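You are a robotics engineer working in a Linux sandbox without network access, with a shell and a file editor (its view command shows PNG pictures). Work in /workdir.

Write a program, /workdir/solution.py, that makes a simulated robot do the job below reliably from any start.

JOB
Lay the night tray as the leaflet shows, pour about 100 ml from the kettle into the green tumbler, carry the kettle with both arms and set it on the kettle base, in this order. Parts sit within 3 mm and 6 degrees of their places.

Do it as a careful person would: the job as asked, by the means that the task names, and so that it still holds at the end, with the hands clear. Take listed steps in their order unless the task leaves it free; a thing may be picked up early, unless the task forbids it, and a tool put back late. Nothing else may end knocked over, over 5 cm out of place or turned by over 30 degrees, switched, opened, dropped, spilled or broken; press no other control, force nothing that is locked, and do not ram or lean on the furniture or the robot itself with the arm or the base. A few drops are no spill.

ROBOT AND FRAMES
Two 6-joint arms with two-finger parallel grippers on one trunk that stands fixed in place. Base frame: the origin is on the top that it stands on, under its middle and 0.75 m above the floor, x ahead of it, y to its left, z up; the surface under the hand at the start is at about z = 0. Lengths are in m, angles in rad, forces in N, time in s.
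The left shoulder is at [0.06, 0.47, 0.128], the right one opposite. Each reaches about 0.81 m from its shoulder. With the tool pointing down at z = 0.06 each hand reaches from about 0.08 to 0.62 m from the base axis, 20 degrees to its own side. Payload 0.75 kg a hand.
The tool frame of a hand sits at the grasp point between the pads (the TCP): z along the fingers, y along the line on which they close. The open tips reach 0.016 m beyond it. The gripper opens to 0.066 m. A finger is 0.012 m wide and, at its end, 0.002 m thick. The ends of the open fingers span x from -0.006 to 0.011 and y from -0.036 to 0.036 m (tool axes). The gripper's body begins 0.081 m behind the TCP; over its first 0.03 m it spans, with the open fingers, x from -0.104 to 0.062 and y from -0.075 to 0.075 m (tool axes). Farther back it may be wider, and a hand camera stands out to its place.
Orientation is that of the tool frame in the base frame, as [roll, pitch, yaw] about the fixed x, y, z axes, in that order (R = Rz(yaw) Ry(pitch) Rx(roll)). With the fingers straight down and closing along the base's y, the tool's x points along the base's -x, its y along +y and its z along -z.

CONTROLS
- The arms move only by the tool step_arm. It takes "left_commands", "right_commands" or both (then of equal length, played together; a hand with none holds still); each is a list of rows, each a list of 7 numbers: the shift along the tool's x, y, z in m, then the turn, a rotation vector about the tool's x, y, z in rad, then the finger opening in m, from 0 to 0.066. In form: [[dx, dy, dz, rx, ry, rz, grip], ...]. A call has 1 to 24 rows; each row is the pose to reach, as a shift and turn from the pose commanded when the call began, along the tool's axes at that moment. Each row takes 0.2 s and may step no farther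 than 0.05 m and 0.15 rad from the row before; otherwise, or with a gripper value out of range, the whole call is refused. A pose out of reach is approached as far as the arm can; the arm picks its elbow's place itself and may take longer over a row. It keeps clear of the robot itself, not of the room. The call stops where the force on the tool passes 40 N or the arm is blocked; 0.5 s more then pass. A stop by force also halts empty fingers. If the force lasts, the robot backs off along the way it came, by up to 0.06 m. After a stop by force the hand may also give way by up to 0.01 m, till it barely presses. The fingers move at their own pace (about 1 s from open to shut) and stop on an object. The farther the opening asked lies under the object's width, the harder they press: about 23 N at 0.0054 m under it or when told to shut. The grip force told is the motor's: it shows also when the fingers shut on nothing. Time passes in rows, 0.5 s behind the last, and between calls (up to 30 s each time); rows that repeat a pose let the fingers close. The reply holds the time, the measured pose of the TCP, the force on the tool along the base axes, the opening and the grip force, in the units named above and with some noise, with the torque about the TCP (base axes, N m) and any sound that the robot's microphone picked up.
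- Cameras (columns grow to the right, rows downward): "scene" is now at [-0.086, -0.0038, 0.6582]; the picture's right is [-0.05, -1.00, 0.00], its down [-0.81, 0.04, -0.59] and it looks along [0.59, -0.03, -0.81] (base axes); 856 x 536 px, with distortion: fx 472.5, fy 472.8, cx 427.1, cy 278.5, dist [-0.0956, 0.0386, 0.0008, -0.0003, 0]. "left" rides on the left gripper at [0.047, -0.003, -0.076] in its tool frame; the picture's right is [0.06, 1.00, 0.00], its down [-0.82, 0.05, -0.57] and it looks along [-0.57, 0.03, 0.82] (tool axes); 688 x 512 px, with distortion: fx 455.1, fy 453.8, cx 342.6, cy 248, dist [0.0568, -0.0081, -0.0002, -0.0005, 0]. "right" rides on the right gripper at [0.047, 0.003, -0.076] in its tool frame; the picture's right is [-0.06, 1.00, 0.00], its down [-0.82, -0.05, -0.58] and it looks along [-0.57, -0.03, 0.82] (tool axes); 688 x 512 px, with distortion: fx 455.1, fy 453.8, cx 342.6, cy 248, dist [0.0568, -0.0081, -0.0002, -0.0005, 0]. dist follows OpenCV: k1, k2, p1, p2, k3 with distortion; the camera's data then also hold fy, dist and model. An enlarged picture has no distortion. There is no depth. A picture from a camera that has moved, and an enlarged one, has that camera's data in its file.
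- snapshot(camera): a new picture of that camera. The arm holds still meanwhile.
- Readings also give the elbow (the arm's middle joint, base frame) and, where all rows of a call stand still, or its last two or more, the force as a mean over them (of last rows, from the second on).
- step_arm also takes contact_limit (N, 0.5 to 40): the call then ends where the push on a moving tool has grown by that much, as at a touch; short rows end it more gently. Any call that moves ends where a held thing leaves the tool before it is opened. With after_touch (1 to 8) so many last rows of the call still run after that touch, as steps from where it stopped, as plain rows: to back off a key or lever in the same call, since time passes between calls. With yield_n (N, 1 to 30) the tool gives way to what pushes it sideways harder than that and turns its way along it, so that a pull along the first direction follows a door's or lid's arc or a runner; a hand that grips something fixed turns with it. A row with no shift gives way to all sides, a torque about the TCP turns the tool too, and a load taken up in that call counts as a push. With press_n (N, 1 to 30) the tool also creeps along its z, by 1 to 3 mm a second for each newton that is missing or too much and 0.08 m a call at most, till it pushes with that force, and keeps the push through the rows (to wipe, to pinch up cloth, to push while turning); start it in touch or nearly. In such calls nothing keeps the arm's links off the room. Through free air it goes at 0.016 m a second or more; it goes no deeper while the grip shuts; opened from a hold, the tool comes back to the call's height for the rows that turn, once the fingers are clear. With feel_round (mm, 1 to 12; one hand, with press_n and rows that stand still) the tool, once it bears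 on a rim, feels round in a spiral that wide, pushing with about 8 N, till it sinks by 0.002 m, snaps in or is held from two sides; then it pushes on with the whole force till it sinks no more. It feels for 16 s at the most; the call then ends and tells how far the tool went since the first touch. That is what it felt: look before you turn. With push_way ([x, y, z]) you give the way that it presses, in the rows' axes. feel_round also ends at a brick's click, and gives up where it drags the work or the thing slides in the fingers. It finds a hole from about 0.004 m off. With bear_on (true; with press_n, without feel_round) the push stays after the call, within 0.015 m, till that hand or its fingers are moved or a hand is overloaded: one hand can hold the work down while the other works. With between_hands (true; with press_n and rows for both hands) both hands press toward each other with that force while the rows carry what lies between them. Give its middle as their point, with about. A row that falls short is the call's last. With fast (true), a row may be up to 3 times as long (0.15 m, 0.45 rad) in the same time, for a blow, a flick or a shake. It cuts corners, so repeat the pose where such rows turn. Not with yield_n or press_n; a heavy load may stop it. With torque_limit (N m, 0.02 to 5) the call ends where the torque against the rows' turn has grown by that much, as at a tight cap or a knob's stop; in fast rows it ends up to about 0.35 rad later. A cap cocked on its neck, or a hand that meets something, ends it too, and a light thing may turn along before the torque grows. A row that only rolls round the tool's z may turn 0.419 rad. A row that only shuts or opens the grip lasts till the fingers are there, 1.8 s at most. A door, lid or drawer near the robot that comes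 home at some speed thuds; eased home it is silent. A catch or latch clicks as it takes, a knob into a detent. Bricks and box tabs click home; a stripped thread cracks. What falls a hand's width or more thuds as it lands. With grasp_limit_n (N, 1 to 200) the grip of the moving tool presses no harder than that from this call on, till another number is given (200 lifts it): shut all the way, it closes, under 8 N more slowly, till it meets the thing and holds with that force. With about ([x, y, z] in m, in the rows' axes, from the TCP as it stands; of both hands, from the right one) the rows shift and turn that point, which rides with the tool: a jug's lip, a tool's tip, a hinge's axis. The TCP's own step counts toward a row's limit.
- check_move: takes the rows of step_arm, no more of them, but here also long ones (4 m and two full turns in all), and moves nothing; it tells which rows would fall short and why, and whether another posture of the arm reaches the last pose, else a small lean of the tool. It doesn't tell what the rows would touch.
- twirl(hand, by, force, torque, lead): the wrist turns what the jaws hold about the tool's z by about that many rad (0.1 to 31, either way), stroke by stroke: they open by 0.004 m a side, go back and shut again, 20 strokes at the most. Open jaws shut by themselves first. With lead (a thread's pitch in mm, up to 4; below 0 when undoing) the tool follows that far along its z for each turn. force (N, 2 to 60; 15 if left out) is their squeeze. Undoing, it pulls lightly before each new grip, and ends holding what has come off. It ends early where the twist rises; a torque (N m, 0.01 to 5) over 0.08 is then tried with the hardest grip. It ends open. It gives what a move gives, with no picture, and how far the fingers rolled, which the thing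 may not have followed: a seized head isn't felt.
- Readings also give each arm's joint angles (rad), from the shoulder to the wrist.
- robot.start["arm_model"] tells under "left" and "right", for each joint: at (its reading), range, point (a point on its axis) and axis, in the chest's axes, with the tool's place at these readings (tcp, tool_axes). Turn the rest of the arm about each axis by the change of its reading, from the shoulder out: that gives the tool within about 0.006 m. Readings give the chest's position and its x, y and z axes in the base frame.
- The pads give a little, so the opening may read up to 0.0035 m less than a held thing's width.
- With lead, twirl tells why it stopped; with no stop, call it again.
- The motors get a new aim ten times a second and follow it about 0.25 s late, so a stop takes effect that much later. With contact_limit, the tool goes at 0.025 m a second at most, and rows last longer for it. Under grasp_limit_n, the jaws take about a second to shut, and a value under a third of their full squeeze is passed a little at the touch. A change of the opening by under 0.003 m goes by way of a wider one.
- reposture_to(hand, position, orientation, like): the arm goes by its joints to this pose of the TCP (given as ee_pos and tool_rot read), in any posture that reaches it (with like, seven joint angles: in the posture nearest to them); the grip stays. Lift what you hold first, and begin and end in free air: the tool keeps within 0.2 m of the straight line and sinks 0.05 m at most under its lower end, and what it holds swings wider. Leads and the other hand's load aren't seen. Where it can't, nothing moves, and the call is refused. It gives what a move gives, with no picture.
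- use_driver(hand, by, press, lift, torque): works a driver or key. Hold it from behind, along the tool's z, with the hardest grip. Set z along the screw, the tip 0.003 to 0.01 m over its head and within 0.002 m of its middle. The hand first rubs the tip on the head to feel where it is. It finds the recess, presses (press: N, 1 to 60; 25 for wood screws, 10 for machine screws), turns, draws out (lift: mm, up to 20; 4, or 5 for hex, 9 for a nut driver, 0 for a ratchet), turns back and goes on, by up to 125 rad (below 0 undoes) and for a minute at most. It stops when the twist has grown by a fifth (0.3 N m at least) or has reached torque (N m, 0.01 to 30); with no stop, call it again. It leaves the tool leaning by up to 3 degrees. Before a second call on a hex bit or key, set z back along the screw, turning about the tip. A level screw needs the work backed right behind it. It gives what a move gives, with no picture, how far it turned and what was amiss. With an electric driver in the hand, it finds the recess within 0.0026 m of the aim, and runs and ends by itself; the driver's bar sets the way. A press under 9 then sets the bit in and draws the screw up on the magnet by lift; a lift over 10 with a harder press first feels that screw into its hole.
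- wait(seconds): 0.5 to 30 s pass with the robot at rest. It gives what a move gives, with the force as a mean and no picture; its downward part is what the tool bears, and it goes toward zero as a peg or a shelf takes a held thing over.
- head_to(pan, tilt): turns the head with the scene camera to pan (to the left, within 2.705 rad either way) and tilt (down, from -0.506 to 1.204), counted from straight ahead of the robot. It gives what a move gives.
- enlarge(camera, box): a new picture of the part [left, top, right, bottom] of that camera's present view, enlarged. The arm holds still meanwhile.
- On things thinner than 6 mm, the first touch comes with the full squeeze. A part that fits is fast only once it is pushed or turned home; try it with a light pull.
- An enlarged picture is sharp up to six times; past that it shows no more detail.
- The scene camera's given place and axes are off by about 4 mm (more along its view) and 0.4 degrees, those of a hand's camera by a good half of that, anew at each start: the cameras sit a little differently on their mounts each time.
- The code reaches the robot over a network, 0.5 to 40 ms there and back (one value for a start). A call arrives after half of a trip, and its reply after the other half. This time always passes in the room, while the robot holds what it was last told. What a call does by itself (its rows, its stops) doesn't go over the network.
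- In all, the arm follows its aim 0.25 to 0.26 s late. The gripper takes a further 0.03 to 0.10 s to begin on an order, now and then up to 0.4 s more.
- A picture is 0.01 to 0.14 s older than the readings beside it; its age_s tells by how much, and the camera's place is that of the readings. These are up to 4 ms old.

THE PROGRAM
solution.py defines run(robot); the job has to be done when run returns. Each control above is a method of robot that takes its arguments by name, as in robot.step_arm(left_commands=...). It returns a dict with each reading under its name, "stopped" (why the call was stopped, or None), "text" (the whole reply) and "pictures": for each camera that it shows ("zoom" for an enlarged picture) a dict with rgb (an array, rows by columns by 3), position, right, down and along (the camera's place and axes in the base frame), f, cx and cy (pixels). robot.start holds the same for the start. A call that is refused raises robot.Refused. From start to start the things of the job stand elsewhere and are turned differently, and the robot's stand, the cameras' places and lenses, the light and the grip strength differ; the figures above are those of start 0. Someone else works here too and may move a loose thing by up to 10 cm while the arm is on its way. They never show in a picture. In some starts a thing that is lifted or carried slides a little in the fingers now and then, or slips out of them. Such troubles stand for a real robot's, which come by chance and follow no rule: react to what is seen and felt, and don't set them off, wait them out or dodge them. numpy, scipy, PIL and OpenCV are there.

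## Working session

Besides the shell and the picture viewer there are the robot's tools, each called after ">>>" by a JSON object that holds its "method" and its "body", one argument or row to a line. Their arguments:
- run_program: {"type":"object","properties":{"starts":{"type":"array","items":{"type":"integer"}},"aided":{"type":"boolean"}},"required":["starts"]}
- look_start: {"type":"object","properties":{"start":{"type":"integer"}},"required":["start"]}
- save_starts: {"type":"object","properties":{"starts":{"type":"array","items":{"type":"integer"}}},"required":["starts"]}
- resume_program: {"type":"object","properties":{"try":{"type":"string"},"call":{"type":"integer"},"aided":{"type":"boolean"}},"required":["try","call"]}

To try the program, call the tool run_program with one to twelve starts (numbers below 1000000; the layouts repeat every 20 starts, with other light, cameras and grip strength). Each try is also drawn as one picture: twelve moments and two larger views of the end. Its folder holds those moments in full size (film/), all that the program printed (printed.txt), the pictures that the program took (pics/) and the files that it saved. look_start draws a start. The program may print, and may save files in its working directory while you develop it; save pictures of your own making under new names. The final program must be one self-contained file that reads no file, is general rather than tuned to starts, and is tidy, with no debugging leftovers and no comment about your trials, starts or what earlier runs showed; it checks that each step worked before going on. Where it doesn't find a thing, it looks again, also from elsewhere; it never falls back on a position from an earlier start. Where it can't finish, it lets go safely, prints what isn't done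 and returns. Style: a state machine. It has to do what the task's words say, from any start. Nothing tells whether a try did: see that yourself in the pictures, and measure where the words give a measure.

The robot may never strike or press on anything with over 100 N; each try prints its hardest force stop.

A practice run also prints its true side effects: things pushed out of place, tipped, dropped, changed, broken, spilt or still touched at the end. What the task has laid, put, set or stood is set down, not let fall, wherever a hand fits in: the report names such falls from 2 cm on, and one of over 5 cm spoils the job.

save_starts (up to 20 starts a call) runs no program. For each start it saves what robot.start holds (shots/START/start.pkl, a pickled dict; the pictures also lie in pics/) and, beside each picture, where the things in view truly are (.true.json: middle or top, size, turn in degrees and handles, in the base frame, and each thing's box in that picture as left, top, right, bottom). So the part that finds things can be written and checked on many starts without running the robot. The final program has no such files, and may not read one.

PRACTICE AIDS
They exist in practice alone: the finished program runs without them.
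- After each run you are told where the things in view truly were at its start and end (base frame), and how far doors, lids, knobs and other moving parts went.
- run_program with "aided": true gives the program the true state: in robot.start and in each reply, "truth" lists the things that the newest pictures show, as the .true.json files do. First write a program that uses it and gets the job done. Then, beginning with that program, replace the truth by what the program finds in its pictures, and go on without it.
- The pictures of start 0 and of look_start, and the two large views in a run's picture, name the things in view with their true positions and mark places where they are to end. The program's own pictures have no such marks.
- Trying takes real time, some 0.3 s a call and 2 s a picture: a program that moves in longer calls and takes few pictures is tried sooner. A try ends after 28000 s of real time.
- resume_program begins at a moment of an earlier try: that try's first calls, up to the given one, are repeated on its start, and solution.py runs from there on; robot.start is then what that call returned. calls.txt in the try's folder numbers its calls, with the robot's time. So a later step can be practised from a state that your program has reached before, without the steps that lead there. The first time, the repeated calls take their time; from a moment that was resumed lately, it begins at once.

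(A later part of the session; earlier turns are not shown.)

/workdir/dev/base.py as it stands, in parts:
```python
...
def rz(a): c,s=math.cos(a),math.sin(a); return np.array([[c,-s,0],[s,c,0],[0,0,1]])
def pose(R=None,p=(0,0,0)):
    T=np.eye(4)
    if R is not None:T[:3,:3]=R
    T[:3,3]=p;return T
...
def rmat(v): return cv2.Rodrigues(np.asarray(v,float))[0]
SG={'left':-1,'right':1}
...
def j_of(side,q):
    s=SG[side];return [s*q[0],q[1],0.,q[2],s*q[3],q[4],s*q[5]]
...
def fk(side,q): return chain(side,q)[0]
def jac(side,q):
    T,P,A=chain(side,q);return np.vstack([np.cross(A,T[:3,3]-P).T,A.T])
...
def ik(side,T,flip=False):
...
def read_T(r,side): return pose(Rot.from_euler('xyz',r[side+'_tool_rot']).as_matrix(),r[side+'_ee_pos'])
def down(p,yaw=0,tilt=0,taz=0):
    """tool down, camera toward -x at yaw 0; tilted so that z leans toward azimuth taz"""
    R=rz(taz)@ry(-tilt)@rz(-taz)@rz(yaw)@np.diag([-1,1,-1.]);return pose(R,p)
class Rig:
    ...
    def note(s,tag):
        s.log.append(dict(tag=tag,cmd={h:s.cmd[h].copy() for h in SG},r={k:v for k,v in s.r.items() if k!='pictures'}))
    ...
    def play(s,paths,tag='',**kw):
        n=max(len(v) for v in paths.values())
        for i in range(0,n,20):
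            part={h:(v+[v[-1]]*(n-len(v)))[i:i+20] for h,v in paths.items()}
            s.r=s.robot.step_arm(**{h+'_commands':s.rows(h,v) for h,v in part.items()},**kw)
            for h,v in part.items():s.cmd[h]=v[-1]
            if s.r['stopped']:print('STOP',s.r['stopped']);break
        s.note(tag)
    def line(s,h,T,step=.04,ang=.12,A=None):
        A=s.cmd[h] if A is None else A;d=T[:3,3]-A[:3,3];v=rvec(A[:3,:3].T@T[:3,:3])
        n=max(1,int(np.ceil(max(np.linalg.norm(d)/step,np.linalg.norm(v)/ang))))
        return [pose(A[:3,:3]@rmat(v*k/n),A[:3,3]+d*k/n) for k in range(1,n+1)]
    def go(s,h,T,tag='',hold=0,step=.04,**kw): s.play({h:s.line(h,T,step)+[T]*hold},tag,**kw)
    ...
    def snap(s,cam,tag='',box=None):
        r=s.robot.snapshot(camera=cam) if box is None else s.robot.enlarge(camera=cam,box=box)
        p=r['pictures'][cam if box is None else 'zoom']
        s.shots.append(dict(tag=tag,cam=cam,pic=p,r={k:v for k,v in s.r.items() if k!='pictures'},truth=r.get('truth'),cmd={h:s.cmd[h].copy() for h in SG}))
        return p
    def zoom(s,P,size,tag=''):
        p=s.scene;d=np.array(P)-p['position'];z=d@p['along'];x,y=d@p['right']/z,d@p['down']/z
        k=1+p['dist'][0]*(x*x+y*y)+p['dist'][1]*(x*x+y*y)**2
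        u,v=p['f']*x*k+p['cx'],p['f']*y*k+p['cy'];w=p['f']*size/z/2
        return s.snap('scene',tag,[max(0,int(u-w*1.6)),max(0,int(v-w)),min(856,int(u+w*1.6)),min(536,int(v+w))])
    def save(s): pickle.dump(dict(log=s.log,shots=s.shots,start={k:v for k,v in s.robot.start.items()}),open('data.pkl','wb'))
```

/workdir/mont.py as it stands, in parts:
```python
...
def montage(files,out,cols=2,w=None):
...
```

```bash
cd /workdir; cat > /tmp/a.py <<'E'
import sys;sys.path.insert(0,'/workdir/dev')
from base import *
D=pickle.load(open('runs/003_start0/data.pkl','rb'))
np.set_printoptions(precision=1)
h='right'
for i,l in enumerate(D['log']):
    r=l['r'];qc=ik(h,l['cmd'][h]);q=ik(h,read_T(r,h));F=np.r_[r.get(h+'_mean force',r[h+'_contact_force']),r[h+'_moment']]
    if i<5 or (l['tag'][0]=='j' and i<56) or 101<=i<121:
        print(l['tag'],r['clock'],(qc-q)*1e3,'dq',(q-qp)*1e3 if i else '','tau',np.round(jac(h,q).T@F*10))
    qp=q
E
python3 /tmp/a.py
```

```text
start 0.0 [0. 0. 0. 0. 0. 0.] dq  tau [ 1.  2.  2.  1. -0.  0.]
home 2.0 [ -3.7  14.7 -14.4   8.4 -14.2  -3.6] dq [ 959.5  237.6  -75.    -6.7 -155.9  362.6] tau [-0.  5. 16.  0.  9.  0.]
wait 3.5 [ -8.   11.7  -9.7   8.7 -14.9  -3.9] dq [ 4.3  3.  -4.7 -0.4  0.7  0.2] tau [-1.  4. 17. -0. 10. -0.]
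wait 7.0 [ -9.6  11.6  -7.5  10.1 -13.2  -5.2] dq [ 1.6  0.1 -2.2 -1.4 -1.7  1.4] tau [-1.  3. 13. -1.  9. -0.]
wait 17.5 [ -9.5   8.8  -3.7   8.6 -12.6  -4.5] dq [-0.   2.8 -3.8  1.5 -0.7 -0.8] tau [-1.  0.  7. -0.  5. -0.]
j0 18.5 [ -7.8   7.9  -4.4  10.5 -11.7  -8.5] dq [ 8.3  0.9  0.7 -1.9 -0.9  4. ] tau [-0. -1.  7.  0.  6. -0.]
j0 19.4 [-5.   7.9 -4.1 10.7 -5.7 -8.6] dq [ 7.2 -0.1 -0.3 -0.3 -6.   0.2] tau [-3.  2.  7. -2.  4.  0.]
j0 20.3 [-5.5  2.7 -2.4 11.2 -6.6 -4.1] dq [10.5  5.2 -1.7 -0.5  0.9 -4.6] tau [ 0.  0. 11.  1.  8.  0.]
j0 21.3 [-6.1  1.2 -2.4 12.1 -5.5 -5.5] dq [10.6  1.6 -0.  -0.9 -1.1  1.5] tau [-1.  3. 14. -1.  8. -0.]
j0 22.2 [-15.2   0.5  -2.4  14.   -5.6  -7.3] dq [-0.9  0.6 -0.  -1.9  0.1  1.8] tau [-1.  0. 12. -0.  9. -0.]
j0 23.1 [-9.8 -1.2 -0.5 13.1 -5.4 -3. ] dq [-15.4   1.7  -1.9   0.9  -0.2  -4.3] tau [-2. -1. 10. -0.  7.  0.]
j0 24.1 [-13.5  -0.3  -1.4  14.8  -3.8  -3.6] dq [-6.3 -0.9  1.  -1.7 -1.6  0.5] tau [ 1. -1.  4.  1.  5.  0.]
j0 25.0 [-6.7 -0.6 -1.1  9.3 -3.9 -2.6] dq [-16.8   0.2  -0.3   5.4   0.2  -1. ] tau [ 1. -1.  5.  1.  4.  0.]
j0 25.9 [-11.3  -1.4   0.2  10.3  -4.7  -3. ] dq [-5.4  0.8 -1.3 -0.9  0.8  0.4] tau [ 1. -0.  7.  1.  4. -0.]
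j0 26.9 [-11.7  -1.3   0.   12.9  -3.6  -7. ] dq [-9.6 -0.1  0.2 -2.6 -1.1  4. ] tau [ 1.  1.  4.  1.  2. -0.]
j0 27.8 [-12.9  -1.5  -0.1  13.8  -3.6  -4.1] dq [-8.8  0.3  0.1 -1.   0.  -2.9] tau [ 2. -0.  0.  1.  1.  0.]
j0 28.8 [-9.7 -2.4 -0.   9.3 -3.2 -4.6] dq [-13.2   0.9  -0.    4.5  -0.4   0.5] tau [ 2. -1.  0.  1.  2.  0.]
j0 29.7 [-7.3 -2.8  0.7  9.7 -2.6 -7.2] dq [ 7.7  0.4 -0.7 -0.3 -0.5  2.6] tau [ -3.  -7. -10.  -2.  -2.  -0.]
j0 30.6 [-6.6 -2.4  0.2  9.3 -3.5 -7.5] dq [ 9.2 -0.4  0.5  0.4  0.9  0.3] tau [-2.  2.  3. -1.  2. -0.]
j0 31.6 [ -7.4  -2.1  -1.1  10.2  -2.9 -11.2] dq [10.8 -0.2  1.3 -0.9 -0.7  3.7] tau [-3. -2. -0. -2.  2. -0.]
j0 32.5 [ -9.3  -1.8  -1.4  12.8  -1.7 -10.7] dq [11.9 -0.3  0.3 -2.6 -1.2 -0.5] tau [-1. -5. -3. -0.  2.  0.]
j1 33.4 [ -9.7   1.4  -1.1  11.2  -1.7 -11.3] dq [ 0.4  1.7 -0.3  1.7  0.   0.6] tau [ 4. -5.  3.  2.  5.  0.]
j1 34.4 [ -9.9   3.8  -0.5  11.7  -1.  -11.4] dq [ 0.2  2.6 -0.6 -0.6 -0.8  0.1] tau [-2. -4.  2. -1.  5. -0.]
j1 35.3 [ -9.9   3.9   0.2  12.2  -1.3 -11.4] dq [ 0.   4.9 -0.7 -0.4  0.3 -0. ] tau [ 2. -6. -6.  1. -0. -0.]
j1 36.2 [-11.2   6.   -1.9  12.9   0.3 -12.6] dq [ 1.3  2.9  2.1 -0.8 -1.5  1.2] tau [ 0. -5. -3.  1.  2.  0.]
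j1 37.1 [-10.8  -0.2  -0.9  12.2  -1.4 -12.3] dq [-0.4  1.2 -1.   0.7  1.7 -0.3] tau [ 1. -2.  4.  0.  3.  0.]
j1 38.1 [-11.5  -5.2  -1.   14.4  -1.2 -12.6] dq [ 0.7 -0.   0.1 -2.2 -0.2  0.3] tau [ 0. -1.  2.  1.  2. -0.]
j1 39.0 [-10.3  -9.3  -2.   12.9   0.6 -11.7] dq [-1.1 -0.9  1.   1.5 -1.8 -0.9] tau [ 2. -1. -2.  1. -2.  0.]
j1 40.0 [ -9.3 -14.7  -1.6  12.4  -3.5 -10.7] dq [-1.   0.4 -0.4  0.5  4.1 -1. ] tau [-1.  5.  7. -1.  1.  0.]
j1 40.9 [ -9.6 -19.6  -1.   12.4  -4.2 -10.9] dq [ 0.2 -0.1 -0.6  0.   0.7  0.2] tau [-0.  6.  2.  0. -2.  0.]
j1 41.8 [-10.  -24.   -1.3  12.2  -2.2 -11.4] dq [ 0.4 -0.6  0.3  0.2 -1.9  0.5] tau [ 7.  2. -8.  4. -6.  0.]
j1 42.8 [ -8.8 -28.   -0.7  10.3  -3.1 -10.5] dq [-1.2 -1.  -0.6  1.9  0.8 -0.9] tau [-2.  5. -7. -2. -8.  0.]
j1 43.7 [ -9.5 -27.7  -1.   12.9  -1.7 -10.9] dq [ 0.7 -5.4  0.3 -2.6 -1.4  0.4] tau [ -1.   0. -11.  -1.  -7.   0.]
j1 44.6 [-10.3 -22.7  -0.9  14.    1.1 -11.5] dq [ 0.8  0.1 -0.1 -1.1 -2.8  0.6] tau [  3.  -0. -14.   2.  -8.  -0.]
j1 45.6 [ -9.9 -16.3  -3.4  10.8   2.4  -9.6] dq [-0.4 -1.4  2.6  3.2 -1.3 -1.9] tau [  2.  -2. -16.   1.  -9.  -0.]
j1 46.5 [ -9.7 -11.   -4.1  10.8   2.8  -9.4] dq [-0.2 -0.3  0.7 -0.  -0.4 -0.2] tau [-2.  2. -7. -2. -5.  0.]
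j1 47.4 [-8.7 -6.1 -8.4 10.8  7.2 -8.5] dq [-1.   0.1  4.3  0.  -4.4 -0.9] tau [  3.  -3. -14.   2.  -7.   0.]
j2 48.4 [-9.1 -5.4 -6.6 11.   7.4 -8.9] dq [ 0.4 -0.7  3.2 -0.2 -0.2  0.4] tau [ -2.  -2. -14.  -1.  -8.  -0.]
j2 49.3 [-6.9 -5.2 -6.2  8.9  6.3 -6.9] dq [-2.3 -0.2  4.6  2.1  1.1 -2. ] tau [ -1.  -5. -10.  -1.  -4.   0.]
j2 50.2 [-6.6 -6.6 -7.9 10.1  6.3 -6.4] dq [-0.3  1.4  6.7 -1.3 -0.1 -0.5] tau [-1. -4. -9. -0. -4. -0.]
j2 51.2 [-7.5 -5.6 -7.  11.6  7.9 -7.1] dq [ 1.  -1.   4.1 -1.5 -1.5  0.7] tau [ -0.  -2. -11.  -0.  -6.  -0.]
j2 52.1 [ -7.3  -6.7 -10.9  10.9   5.9  -7. ] dq [-0.2  1.1 -1.2  0.7  2.  -0.1] tau [ 0.  1.  2.  1. -0. -0.]
j2 53.0 [ -6.3  -5.8 -11.8  10.2  -0.9  -6. ] dq [-1.1 -0.9 -4.   0.7  6.8 -1. ] tau [ 0.  6. 13.  0.  4.  0.]
j2 54.0 [ -7.3  -5.3 -16.6  11.6   2.2  -6.8] dq [ 1.  -0.5 -0.2 -1.4 -3.1  0.8] tau [-0.  4.  6. -0.  3. -0.]
j2 54.9 [ -6.6  -5.5 -13.9   9.7   0.7  -6.5] dq [-0.6  0.2 -7.7  2.   1.4 -0.3] tau [-1.  6. 16. -0.  6.  0.]
j2 55.8 [ -7.2  -5.1 -18.6  10.4   2.   -6.9] dq [ 0.5 -0.4 -0.2 -0.7 -1.2  0.4] tau [ 2.  6. 10.  2.  4. -0.]
j2 56.8 [ -7.5  -5.8 -15.7  11.    2.   -7.1] dq [ 0.3  0.7 -8.  -0.6 -0.   0.2] tau [-1.  9. 15. -0.  5. -0.]
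j2 57.7 [ -6.6  -5.1 -18.1  10.2   2.2  -6.4] dq [-0.9 -0.7 -2.6  0.8 -0.2 -0.7] tau [ 0.  8. 14.  0.  5. -0.]
j2 58.6 [ -7.2  -5.9 -15.8  11.1   0.7  -6.9] dq [ 0.6  0.8 -7.3 -0.9  1.5  0.5] tau [-2.  6. 11. -1.  4. -0.]
j2 59.6 [ -6.3  -5.7 -10.4   9.9   2.7  -6.2] dq [-0.9 -0.2 -0.4  1.2 -1.9 -0.7] tau [-2. -3. -4. -1.  0.  0.]
j2 60.5 [-7.5 -5.5 -5.9 12.5  4.2 -7. ] dq [ 1.2 -0.2  0.5 -2.6 -1.5  0.8] tau [-0. -1.  1.  0.  0. -1.]
j2 61.4 [-7.5 -5.5 -1.3 12.5  4.5 -7. ] dq [ 0.  -0.1  0.4  0.  -0.3  0. ] tau [-0. -3. -7.  0. -3.  0.]
j2 62.4 [-7.3 -4.8  0.3  9.6  5.2 -7.3] dq [-0.2 -0.6  3.4  3.  -0.7  0.3] tau [  2.  -4. -10.   1.  -5.   0.]
j3 63.3 [-7.8 -5.8  0.7 18.1  2.  -7.9] dq [ 0.5  1.  -0.4  1.4  3.2  0.6] tau [-1. -4. -6. -1. -3.  0.]
j3 64.2 [-8.3 -5.  -0.9 12.9  3.2 -5.9] dq [ 0.6 -0.8  1.6 15.2 -1.2 -2.1] tau [-1. -2. -8. -1. -4.  0.]
j3 65.2 [-9.2 -5.5 -2.7 15.6  6.1 -5.8] dq [ 0.8  0.5  1.8  7.3 -3.  -0. ] tau [  0.  -5. -11.  -0.  -3.  -0.]
rand 109.7 [ -8.  -17.8   0.2  10.5   4.4  -5.9] dq [-315.9 -120.6  564.8  496.8 -354.2  147.4] tau [ -3.   2. -13.   2.  -8.  -0.]
wait 111.3 [ -7.7 -17.2  -0.7  10.5   4.6  -5.5] dq [-0.3 -0.6  0.9 -0.  -0.2 -0.5] tau [ -3.   1. -14.   2.  -8.   0.]
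rand 114.4 [  0.6 -16.  -11.1   7.5   8.4   4.1] dq [-269.6 -265.4  -58.5   -7.2   58.4 -410.6] tau [-0.  7.  5. -1. -2.  0.]
wait 115.9 [  1.6 -16.1  -9.8   6.4   7.3   5.9] dq [-1.   0.  -1.3  1.1  1.1 -1.8] tau [ 0.  7.  6. -1. -2.  0.]
rand 118.9 [ 0.2  5.1 -9.8  6.   2.9 -7.8] dq [ 437.   140.3 -276.8 -143.8   72.5 -721.2] tau [ 1.  4. 16. -2.  7.  0.]
wait 120.4 [-1.   4.4 -8.   6.7  1.9 -4.7] dq [ 1.2  0.7 -1.8 -0.8  1.1 -3.1] tau [ 1.  4. 15. -2.  8.  0.]
rand 122.9 [ -8.9   1.  -14.8  15.2   5.9  -6.1] dq [ 441.5  301.3 -288.4 -384.9 -114.6 1350.6] tau [-2.  5. 19.  0. 11.  0.]
wait 124.5 [ -8.2  -0.2 -12.   13.2   4.3  -4.2] dq [-0.7  1.2 -2.8  2.   1.6 -1.9] tau [-2.  6. 19.  0. 11.  0.]
rand 126.0 [ -4.3 -34.1   1.1   7.3   1.5  -2.6] dq [ 342.4  -74.1  223.9 -402.2  -72.6  569.8] tau [  3.  -0. -16.  -2. -12.  -0.]
wait 127.5 [ -4.7 -34.3   1.2   8.   -0.4  -3.3] dq [ 0.5  0.2 -0.1 -0.7  2.   0.6] tau [  4.  -1. -16.  -2. -12.  -0.]
rand 130.2 [ -2.2 -18.7   2.9  10.5   4.   -3. ] dq [ -655.6  -304.2   487.4   587.4   -26.8 -1243.5] tau [  0.  -0. -14.   2. -10.   0.]
wait 131.8 [ -1.8 -18.7   2.3  10.3   2.5  -2.7] dq [-0.4 -0.1  0.6  0.2  1.5 -0.3] tau [ -1.   0. -13.   1. -10.   0.]
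rand 133.7 [-8.9 -7.6 -6.6 15.1  5.8 -6.8] dq [ 157.8  579.9 -768.9  216.2  227.9  416.2] tau [ 2.  5. 16. -2.  9.  0.]
wait 135.2 [-9.6 -8.2 -4.1 16.   5.9 -7.5] dq [ 0.7  0.6 -2.6 -0.9 -0.   0.7] tau [ 2.  5. 18. -3. 10. -0.]
rand 137.6 [-10.7 -30.6   1.7  13.1   2.  -16.1] dq [ 109.3 -124.5   49.1 -316.1  110.7 -636.7] tau [ -2.  -0. -18.  -0. -14.   0.]
wait 139.1 [-11.  -29.4  -0.2  13.1   2.7 -16.3] dq [ 0.2 -1.2  1.9 -0.  -0.7  0.2] tau [ -2.  -1. -17.  -0. -12.  -0.]
rand 141.0 [ -7.1   0.4 -12.2  13.1  -8.7  -3. ] dq [ 224.8   -5.2  -70.7 -175.9 -138.2  369.5] tau [-2.  6. 19.  1. 13. -0.]
wait 142.6 [ -7.6   0.6 -11.8  13.6  -7.4  -3.7] dq [ 0.6 -0.2 -0.4 -0.5 -1.3  0.7] tau [-3.  4. 16.  0. 11. -0.]
rand 145.5 [ -3.2 -27.2  -3.9   6.7   4.6  -5.5] dq [ 152.9 -184.2  388.4 -246.5 -144.9 1399.5] tau [  2.  -1. -16.  -2. -12.   0.]
wait 147.0 [ -3.9 -26.3  -5.2   6.8   4.7  -6.3] dq [ 0.6 -1.   1.3 -0.1 -0.1  0.8] tau [  2.  -1. -16.  -2. -12.   0.]
```

```bash
cd /workdir
cat >> dev/base.py <<'E'
def repost(g,h,T,tag='repost'):
    g.r=g.robot.reposture_to(hand=h,position=list(T[:3,3]),orientation=list(Rot.from_matrix(T[:3,:3]).as_euler('xyz')),like=j_of(h,ik(h,T)))
    g.cmd[h]=T;g.note(tag)
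def park(h): return down([.26,-.42*SG[h],.33],0)
E
cat > dev/e2.py <<'E'
def run(robot):
    g=Rig(robot);g.note('start');rng=np.random.default_rng(1)
    for h in SG: repost(g,h,park(h)); print(g.r['text'][:200])
    g.r=robot.head_to(pan=0,tilt=1.0);g.scene=g.snap('scene','all')
    g.zoom([.26,.16,.015],.17,'tray');g.zoom([.265,-.135,.01],.19,'board')
    for dy in(-.07,.07):g.zoom([.26,.16+dy,.015],.12,'trayhalf')
    for P in([.304,-.026,.06],[.464,.047,.03],[.157,.08,.02],[.225,-.22,.02],[.305,-.22,.04]):g.zoom(P,.14,'part')
    for h in('left','right'):
        g.go(h,down([.22,-.1*SG[h],.3],.6*SG[h]))
        n=0
        while n<22:
            yaw=rng.uniform(-2.2,2.2)+.7*SG[h];T=down([0,0,0],yaw,rng.uniform(0,.7),rng.uniform(-3.2,3.2))
            al=T[:3,:3]@[-.574,0,.818];d=rng.uniform(.27,.36)
            T[:3,3]=np.array([.26,.16,.015])-al*d-T[:3,:3]@[.047,0,-.076]+rng.normal(0,.01,3)
            q=ik(h,T)
            if q is None or T[2,3]<.14 or not .4<q[4]<2.1 or abs(q[3])>1.5 or abs(q[5])>2.7 or q[2]<.4:continue
            body=np.array([T[:3,:3]@[x,y,z]+T[:3,3] for x in(-.11,.07) for y in(-.08,.08) for z in(-.07,-.2)]+[T[:3,3]])
            if ((body[:,0]>.36)&(body[:,2]<.24)).any() or body[:,0].min()<.05 or body[:-1,2].min()<.16:continue
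            up=pose(p=[0,0,.05]);qa=ik(h,up@g.cmd[h]);qb=ik(h,up@T)
            if qa is None or qb is None:continue
            m=int(np.abs(qb-qa).max()/.09)+3
            path=g.line(h,up@g.cmd[h])+[fk(h,qa+(qb-qa)*k/m) for k in range(1,m+1)]+g.line(h,T,A=up@T)
            g.play({h:path+[T]*2},'look');g.snap(h,'look');n+=1
            if n%3==0:g.zoom(T[:3,3]-T[:3,2]*.08,.33,'grip'+h)
        qa=ik(h,up@g.cmd[h]);qb=ik(h,park(h));m=int(np.abs(qb-qa).max()/.05)+3
        g.play({h:g.line(h,up@g.cmd[h])+[fk(h,qa+(qb-qa)*k/m) for k in range(1,m+1)]})
    g.save()
E
cat dev/base.py dev/e2.py > solution.py
```

```text
(no output)
```

>>> {"method": "run_program", "body": {
  "starts": [9,29]
}}

```text
start 9: the program ran to its end; ended at 243 s after 142 calls; force stops 0; side effects: none; picture: runs/004_start9/film.png
truly, at the start (base frame, m): bamboo night tray middle [0.26, 0.16, 0.008], turned -90.0 degrees; green tumbler middle [0.304, -0.026, 0.063], turned -169.0 degrees; camomile tin middle [0.464, 0.047, 0.031], turned 31.0 degrees; mini honey jar middle [0.157, 0.08, 0.023], turned 143.0 degrees; card holder middle [0.225, -0.22, 0.023], turned -90.0 degrees; good night card middle [0.305, -0.22, 0.038], turned -90.0 degrees; kettle middle [0.482, 0.258, 0.108], turned -93.0 degrees; kettle base middle [0.483, 0.285, 0.012], turned -93.0 degrees; kettle switch middle [0.478, 0.184, 0.197], turned to 0.0 degrees (shut 0.0, open 14.0); kettle lid middle [0.484, 0.286, 0.192], turned to -0.0 degrees (shut 0.0, open 80.0); mug middle [0.26, -0.445, 0.043], turned -125.0 degrees; lid middle [0.535, -0.62, 0.21], turned -80.0 degrees; mug middle [0.3, -0.585, 0.043], turned -140.0 degrees; sugar pot middle [0.425, -0.545, 0.021], turned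 -90.0 degrees; still water bottle middle [0.535, -0.62, 0.107], turned -80.0 degrees; teaspoon middle [0.2, -0.645, 0.007], turned 94.0 degrees
truly, at the end (base frame, m): bamboo night tray middle [0.26, 0.16, 0.008], turned -90.0 degrees; green tumbler middle [0.304, -0.026, 0.063], turned -169.0 degrees; camomile tin middle [0.464, 0.047, 0.031], turned 31.0 degrees; mini honey jar middle [0.157, 0.08, 0.023], turned 143.0 degrees; card holder middle [0.225, -0.22, 0.023], turned -90.0 degrees; good night card middle [0.305, -0.22, 0.038], turned -90.0 degrees; kettle middle [0.482, 0.258, 0.108], turned -93.0 degrees; kettle base middle [0.483, 0.285, 0.012], turned -93.0 degrees; mug middle [0.26, -0.445, 0.043], turned -125.0 degrees; kettle lid middle [0.484, 0.286, 0.192], turned to -0.0 degrees (shut 0.0, open 80.0); glass middle [0.405, 0.444, 0.05], turned -70.0 degrees; mug middle [0.3, -0.585, 0.043], turned -140.0 degrees; kettle switch middle [0.478, 0.184, 0.197], turned to 0.0 degrees (shut 0.0, open 14.0); spray bottle middle [0.43, 0.589, 0.103], turned -162.0 degrees; coiled cord middle [0.423, 0.741, 0.264]; night tray leaflet middle [0.512, -0.275, 0.133], turned -90.0 degrees
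truly, parts that move: kettle switch turns from 0 (shut) to 14 (open) degrees: 0 at the start, 0 to 0 on the way, 0 at the end; kettle lid turns from 0 (shut) to 80 (open) degrees: -0 at the start, -0 to -0 on the way, -0 at the end; spray trigger turns from 0 (shut) to 20 (open) degrees: -0 at the start, -0 to -0 on the way, -0 at the end; hair dryer switch slides from 0 (shut) to 12 (open) mm: -0 at the start, -0 to -0 on the way, -0 at the end; middle desk drawer slides from 0 (shut) to 350 (open) mm: 0 at the start, 0 to 0 on the way, 0 at the end; left desk drawer slides from 0 (shut) to 350 (open) mm: 0 at the start, 0 to 0 on the way, 0 at the end
clock: 1.5
left_ee_pos: [0.2633, 0.4178, 0.3279]
left_tool_rot: [3.138, -0.017, 3.138]
left_contact_force: [3.3, -2.1, 4.3]
left_moment: [0.02, 0.13, 0.04]
left_grip_width: 0.066
left_gripper_force: 0
clock: 2.4
left_ee_pos: [0.2634, 0.4187, 0.3276]
left_tool_rot: [3.138, -0.017, 3.14]
left_contact_force: [2.4, -1.4, 4.6]
left_moment: [-0.01, 0.13, 0.01]
left_grip_width: 0.066
left_gripper_force: 0

start 29: the program ran to its end; ended at 243 s after 142 calls; force stops 0; side effects: none; picture: runs/004_start29/film.png
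truly, at the start (base frame, m): bamboo night tray middle [0.26, 0.16, 0.008], turned -90.0 degrees; green tumbler middle [0.304, -0.026, 0.063], turned -169.0 degrees; camomile tin middle [0.464, 0.047, 0.031], turned 31.0 degrees; mini honey jar middle [0.157, 0.08, 0.023], turned 143.0 degrees; card holder middle [0.225, -0.22, 0.023], turned -90.0 degrees; good night card middle [0.305, -0.22, 0.038], turned -90.0 degrees; kettle middle [0.482, 0.258, 0.108], turned -93.0 degrees; kettle base middle [0.483, 0.285, 0.012], turned -93.0 degrees; kettle lid middle [0.484, 0.286, 0.192], turned to -0.0 degrees (shut 0.0, open 80.0); kettle switch middle [0.478, 0.184, 0.197], turned to 0.0 degrees (shut 0.0, open 14.0); mug middle [0.26, -0.445, 0.043], turned -125.0 degrees; lid middle [0.535, -0.62, 0.21], turned -80.0 degrees; mug middle [0.3, -0.585, 0.043], turned -140.0 degrees; sugar pot middle [0.425, -0.545, 0.021], turned -90.0 degrees; lid middle [0.53, -0.73, 0.21], turned -110.0 degrees; still water bottle middle [0.535, -0.62, 0.107], turned -80.0 degrees
truly, at the end (base frame, m): bamboo night tray middle [0.26, 0.16, 0.008], turned -90.0 degrees; green tumbler middle [0.304, -0.026, 0.063], turned -169.0 degrees; camomile tin middle [0.464, 0.047, 0.031], turned 31.0 degrees; mini honey jar middle [0.157, 0.08, 0.023], turned 143.0 degrees; card holder middle [0.225, -0.22, 0.023], turned -90.0 degrees; good night card middle [0.305, -0.22, 0.038], turned -90.0 degrees; kettle middle [0.482, 0.258, 0.108], turned -93.0 degrees; kettle base middle [0.483, 0.285, 0.012], turned -93.0 degrees; mug middle [0.26, -0.445, 0.043], turned -125.0 degrees; kettle lid middle [0.484, 0.286, 0.192], turned to -0.0 degrees (shut 0.0, open 80.0); glass middle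 [0.405, 0.444, 0.05], turned -70.0 degrees; mug middle [0.3, -0.585, 0.043], turned -140.0 degrees; kettle switch middle [0.478, 0.184, 0.197], turned to 0.0 degrees (shut 0.0, open 14.0); spray bottle middle [0.43, 0.589, 0.103], turned -162.0 degrees; night tray leaflet middle [0.512, -0.275, 0.133], turned -90.0 degrees; sugar pot middle [0.425, -0.545, 0.021], turned -90.0 degrees
truly, parts that move: kettle lid turns from 0 (shut) to 80 (open) degrees: -0 at the start, -0 to -0 on the way, -0 at the end; kettle switch turns from 0 (shut) to 14 (open) degrees: 0 at the start, 0 to 0 on the way, 0 at the end; spray trigger turns from 0 (shut) to 20 (open) degrees: -0 at the start, -0 to -0 on the way, -0 at the end; hair dryer switch slides from 0 (shut) to 12 (open) mm: -0 at the start, -0 to -0 on the way, -0 at the end; middle desk drawer slides from 0 (shut) to 350 (open) mm: 0 at the start, 0 to 0 on the way, 0 at the end; left desk drawer slides from 0 (shut) to 350 (open) mm: 0 at the start, 0 to 0 on the way, 0 at the end
clock: 1.4
left_ee_pos: [0.2629, 0.4179, 0.327]
left_tool_rot: [3.136, -0.017, 3.142]
left_contact_force: [4.2, -0.5, 3.4]
left_moment: [0.02, 0.11, 0.02]
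left_grip_width: 0.066
left_gripper_force: 0.
clock: 2.4
left_ee_pos: [0.2626, 0.4184, 0.3265]
left_tool_rot: [3.136, -0.017, 3.142]
left_contact_force: [3.2, -1.3, 2.9]
left_moment: [0.0, 0.09, -0.01]
left_grip_width: 0.066
left_gripper_force: 0
```

```bash
ls /workdir/runs
```

```text
002_start0
003_start0
004_start29
004_start9
```

```bash
cd /workdir; cat > dev/show.py <<'E'
import sys,pickle,cv2,numpy as np,re
sys.path.insert(0,'/workdir');from mont import montage
# show.py run tagregex cols width [slice] [gain]
D=pickle.load(open(sys.argv[1]+'/data.pkl','rb'))
S=[(i,s) for i,s in enumerate(D['shots']) if re.search(sys.argv[2],s['tag']+':'+s['cam'])]
if len(sys.argv)>5:S=eval('S['+sys.argv[5]+']')
gain=float(sys.argv[6]) if len(sys.argv)>6 else 1
ims=[]
for i,s in S:
    im=np.clip(s['pic']['rgb'][:,:,::-1]*gain,0,255).astype(np.uint8).copy();cv2.putText(im,f"{i} {s['tag']}",(5,25),0,.8,(0,255,255),2);ims.append(im)
montage(ims,'/workdir/v/a.png',int(sys.argv[3]),int(sys.argv[4]) or None);print(len(ims))
E
python3 dev/show.py runs/004_start9 'look' 4 400 '0:44:4'; cp v/a.png v/b.png; python3 dev/show.py runs/004_start9 'grip' 3 560 '0:12' 2.0
```

```text
11
12
```

View /workdir/v/b.png

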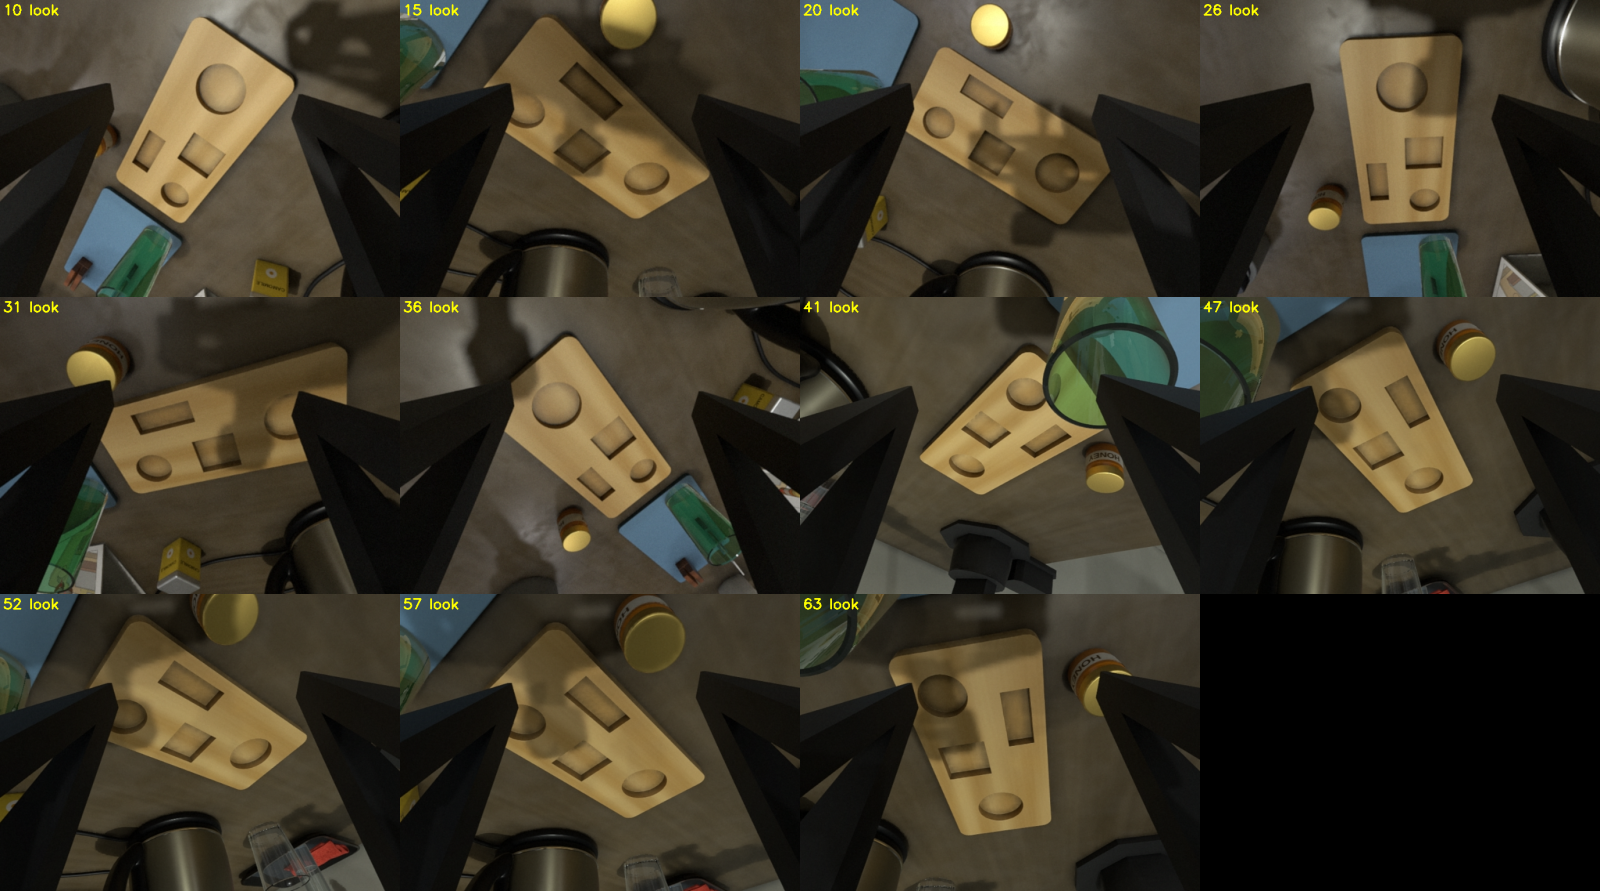

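View /workdir/v/a.png

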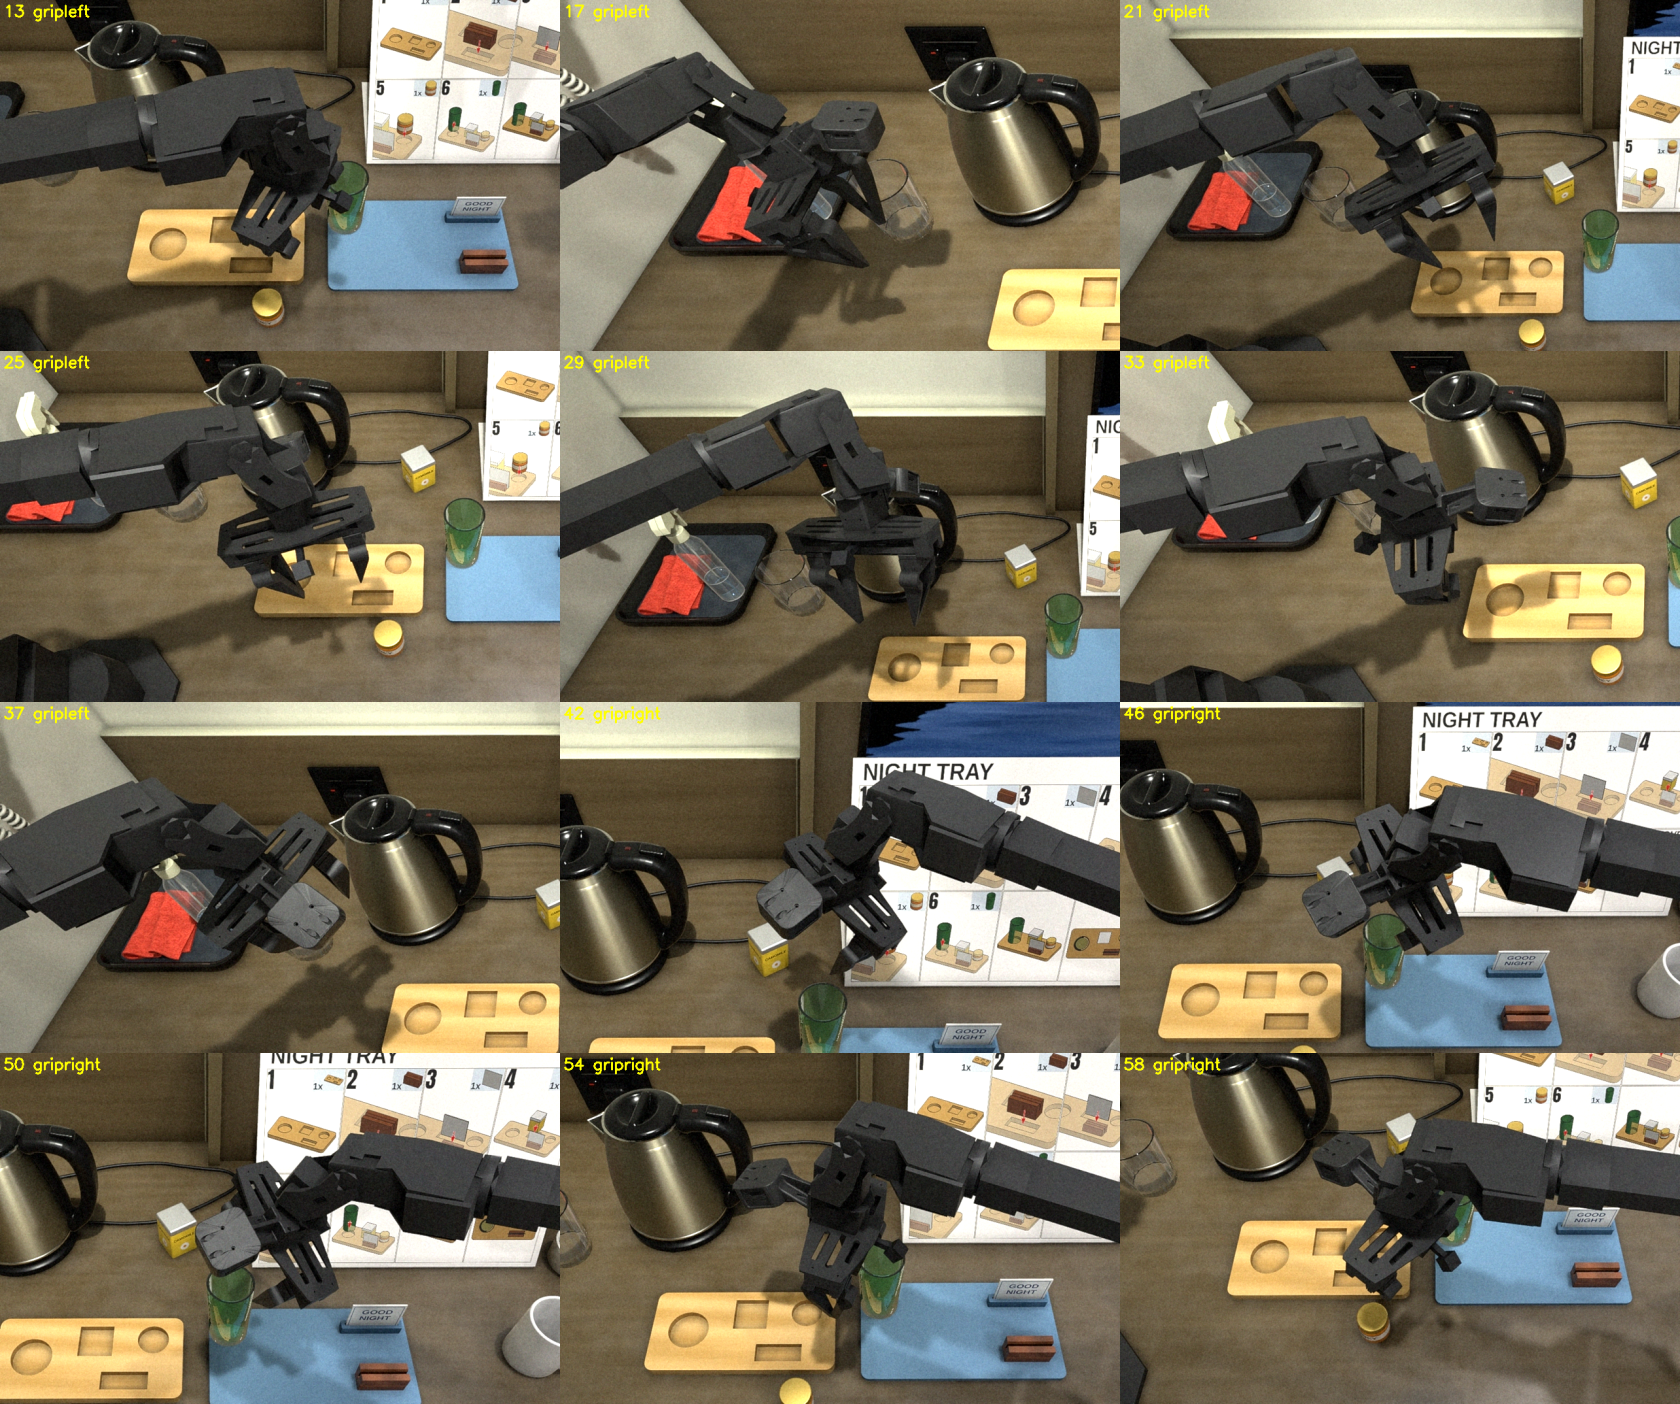

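```bash
cd /workdir; stat -c '%n %w %y' runs/004_start9 runs/004_start9/data.pkl runs/004_start29 runs/004_start29/data.pkl; cat > dev/vis.py <<'E'
from base import *
class Cam:
    def __init__(s,pic,T=None):
        s.rgb=pic['rgb'];s.f=np.array([pic['f'],pic.get('fy',pic['f'])]);s.c=np.array([pic['cx'],pic['cy']]);s.dist=pic.get('dist')
        R=np.array([pic['right'],pic['down'],pic['along']]).T;u,_,v=np.linalg.svd(R);s.T=pose(u@v,pic['position']) if T is None else T
    def pix(s,C):
        z=np.maximum(C[...,2],1e-3);x=C[...,0]/z;y=C[...,1]/z
        if s.dist is not None:
            k1,k2,p1,p2,k3=s.dist;r=np.minimum(x*x+y*y,3);k=1+r*(k1+r*(k2+r*k3))
            x,y=x*k+2*p1*x*y+p2*(r+2*x*x),y*k+p1*(r+2*y*y)+2*p2*x*y
        return np.stack([x,y],-1)*s.f+s.c
    def proj(s,P): return s.pix((np.asarray(P)-s.T[:3,3])@s.T[:3,:3])
    def ray(s,uv):
        uv=np.asarray(uv,float).reshape(-1,1,2);K=np.array([[s.f[0],0,s.c[0]],[0,s.f[1],s.c[1]],[0,0,1]])
        n=cv2.undistortPoints(uv,K,s.dist if s.dist is not None else np.zeros(5))[:,0];return np.c_[n,np.ones(len(n))]@s.T[:3,:3].T
    def onz(s,uv,z):
        d=s.ray(uv);return s.T[:3,3]+d*((z-s.T[2,3])/d[:,2])[:,None]
def app(T,P): return P@T[:3,:3].T+T[:3,3]
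def twist(x): return pose(rmat(x[3:6]),x[:3])
def rrect(cx,cy,w,h,r,z,step=.004):
    P=[];N=[]
    for k,(sx,sy) in enumerate([(1,1),(-1,1),(-1,-1),(1,-1)]):
        c=np.array([cx+sx*(w/2-r),cy+sy*(h/2-r)]);m=8 if r>.003 else 0
        for a in (k+(np.arange(m)+.5)/max(m,1))*math.pi/2:P.append(c+r*np.array([math.cos(a),math.sin(a)]));N.append([math.cos(a),math.sin(a)])
        a=(k+1)*math.pi/2;n=np.array([math.cos(a),math.sin(a)]);L=(w if k%2==0 else h)-2*r;m=step if isinstance(step,int) else int(L/step)
        if L>1e-6:
            for t in (np.arange(m)+.5)/max(m,1):P.append(c+r*n+np.array([-n[1],n[0]])*L*(.04+.92*t));N.append(n)
    P=np.array(P);N=np.array(N);return np.c_[P,np.full(len(P),z)],np.c_[N,np.zeros(len(N))]
def ring(cx,cy,r,z,m=36):
    a=np.arange(m)*2*math.pi/m;N=np.c_[np.cos(a),np.sin(a),0*a];return N*r+[cx,cy,z],N
def search(img,uv,n,R,pol):
    """img float gray/colour; returns offset, strength"""
    t=np.arange(-R-1,R+1.01,.5);tn=np.c_[-n[:,1],n[:,0]];S=0
    for o in(-1.5,0,1.5):
        X=(uv[:,None]+n[:,None]*t[None,:,None]+tn[:,None]*o).astype(np.float32);S=S+cv2.remap(img,X[...,0],X[...,1],cv2.INTER_LINEAR,borderMode=cv2.BORDER_REPLICATE)/3
    G=S[:,2:]-S[:,:-2];t=t[1:-1]
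    if G.ndim==3:G=np.linalg.norm(G,axis=2)
    else:G=np.where(pol[:,None]==0,abs(G),G*pol[:,None])
    k=np.clip((G*np.exp(-.5*(t/R)**2)).argmax(1),1,len(t)-2);i=np.arange(len(k));a,b,c=G[i,k-1],G[i,k],G[i,k+1]
    return t[k]+.5*np.clip(.5*(a-c)/np.minimum(a-2*b+c,-1e-6),-1,1),b
def draw(cam,P,col=(0,255,0),im=None,sc=1,gain=1.5):
    if im is None:im=cv2.resize(np.clip(cam.rgb[:,:,::-1]*gain,0,255).astype(np.uint8),None,fx=sc,fy=sc,interpolation=cv2.INTER_CUBIC)
    for u in (cam.proj(P)+.5)*sc-.5:
        if abs(u).max()<1e4:cv2.circle(im,(int(u[0]*16),int(u[1]*16)),18,col,-1,cv2.LINE_AA,4)
    return im
E
cat > /tmp/a.py <<'E'
import sys;sys.path.insert(0,'/workdir/dev')
from vis import *
D=pickle.load(open('runs/004_start9/data.pkl','rb'))
c=Cam(D['shots'][1]['pic'])
T=pose(rz(-math.pi/2),[.26,.16,0])
X,Y=np.meshgrid(np.arange(-.14,.14,.0002),-np.arange(-.075,.075,.0002))
uv=c.proj(app(T,np.stack([X,Y,X*0+.015],-1))).astype(np.float32)
im=np.clip(cv2.remap(c.rgb,uv[...,0],uv[...,1],cv2.INTER_CUBIC)[:,:,::-1]*1.4,0,255).astype(np.uint8)
cv2.imwrite('v/a.png',im)
E
python3 /tmp/a.py
```

```text
runs/004_start9 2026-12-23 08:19:35.584162341 +0000 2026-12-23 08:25:08.020147412 +0000
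runs/004_start9/data.pkl 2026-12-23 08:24:52.254335446 +0000 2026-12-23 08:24:52.340148116 +0000
runs/004_start29 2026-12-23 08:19:35.688162336 +0000 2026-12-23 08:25:03.016147636 +0000
runs/004_start29/data.pkl 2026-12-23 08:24:45.591308563 +0000 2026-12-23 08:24:45.788148410 +0000
```

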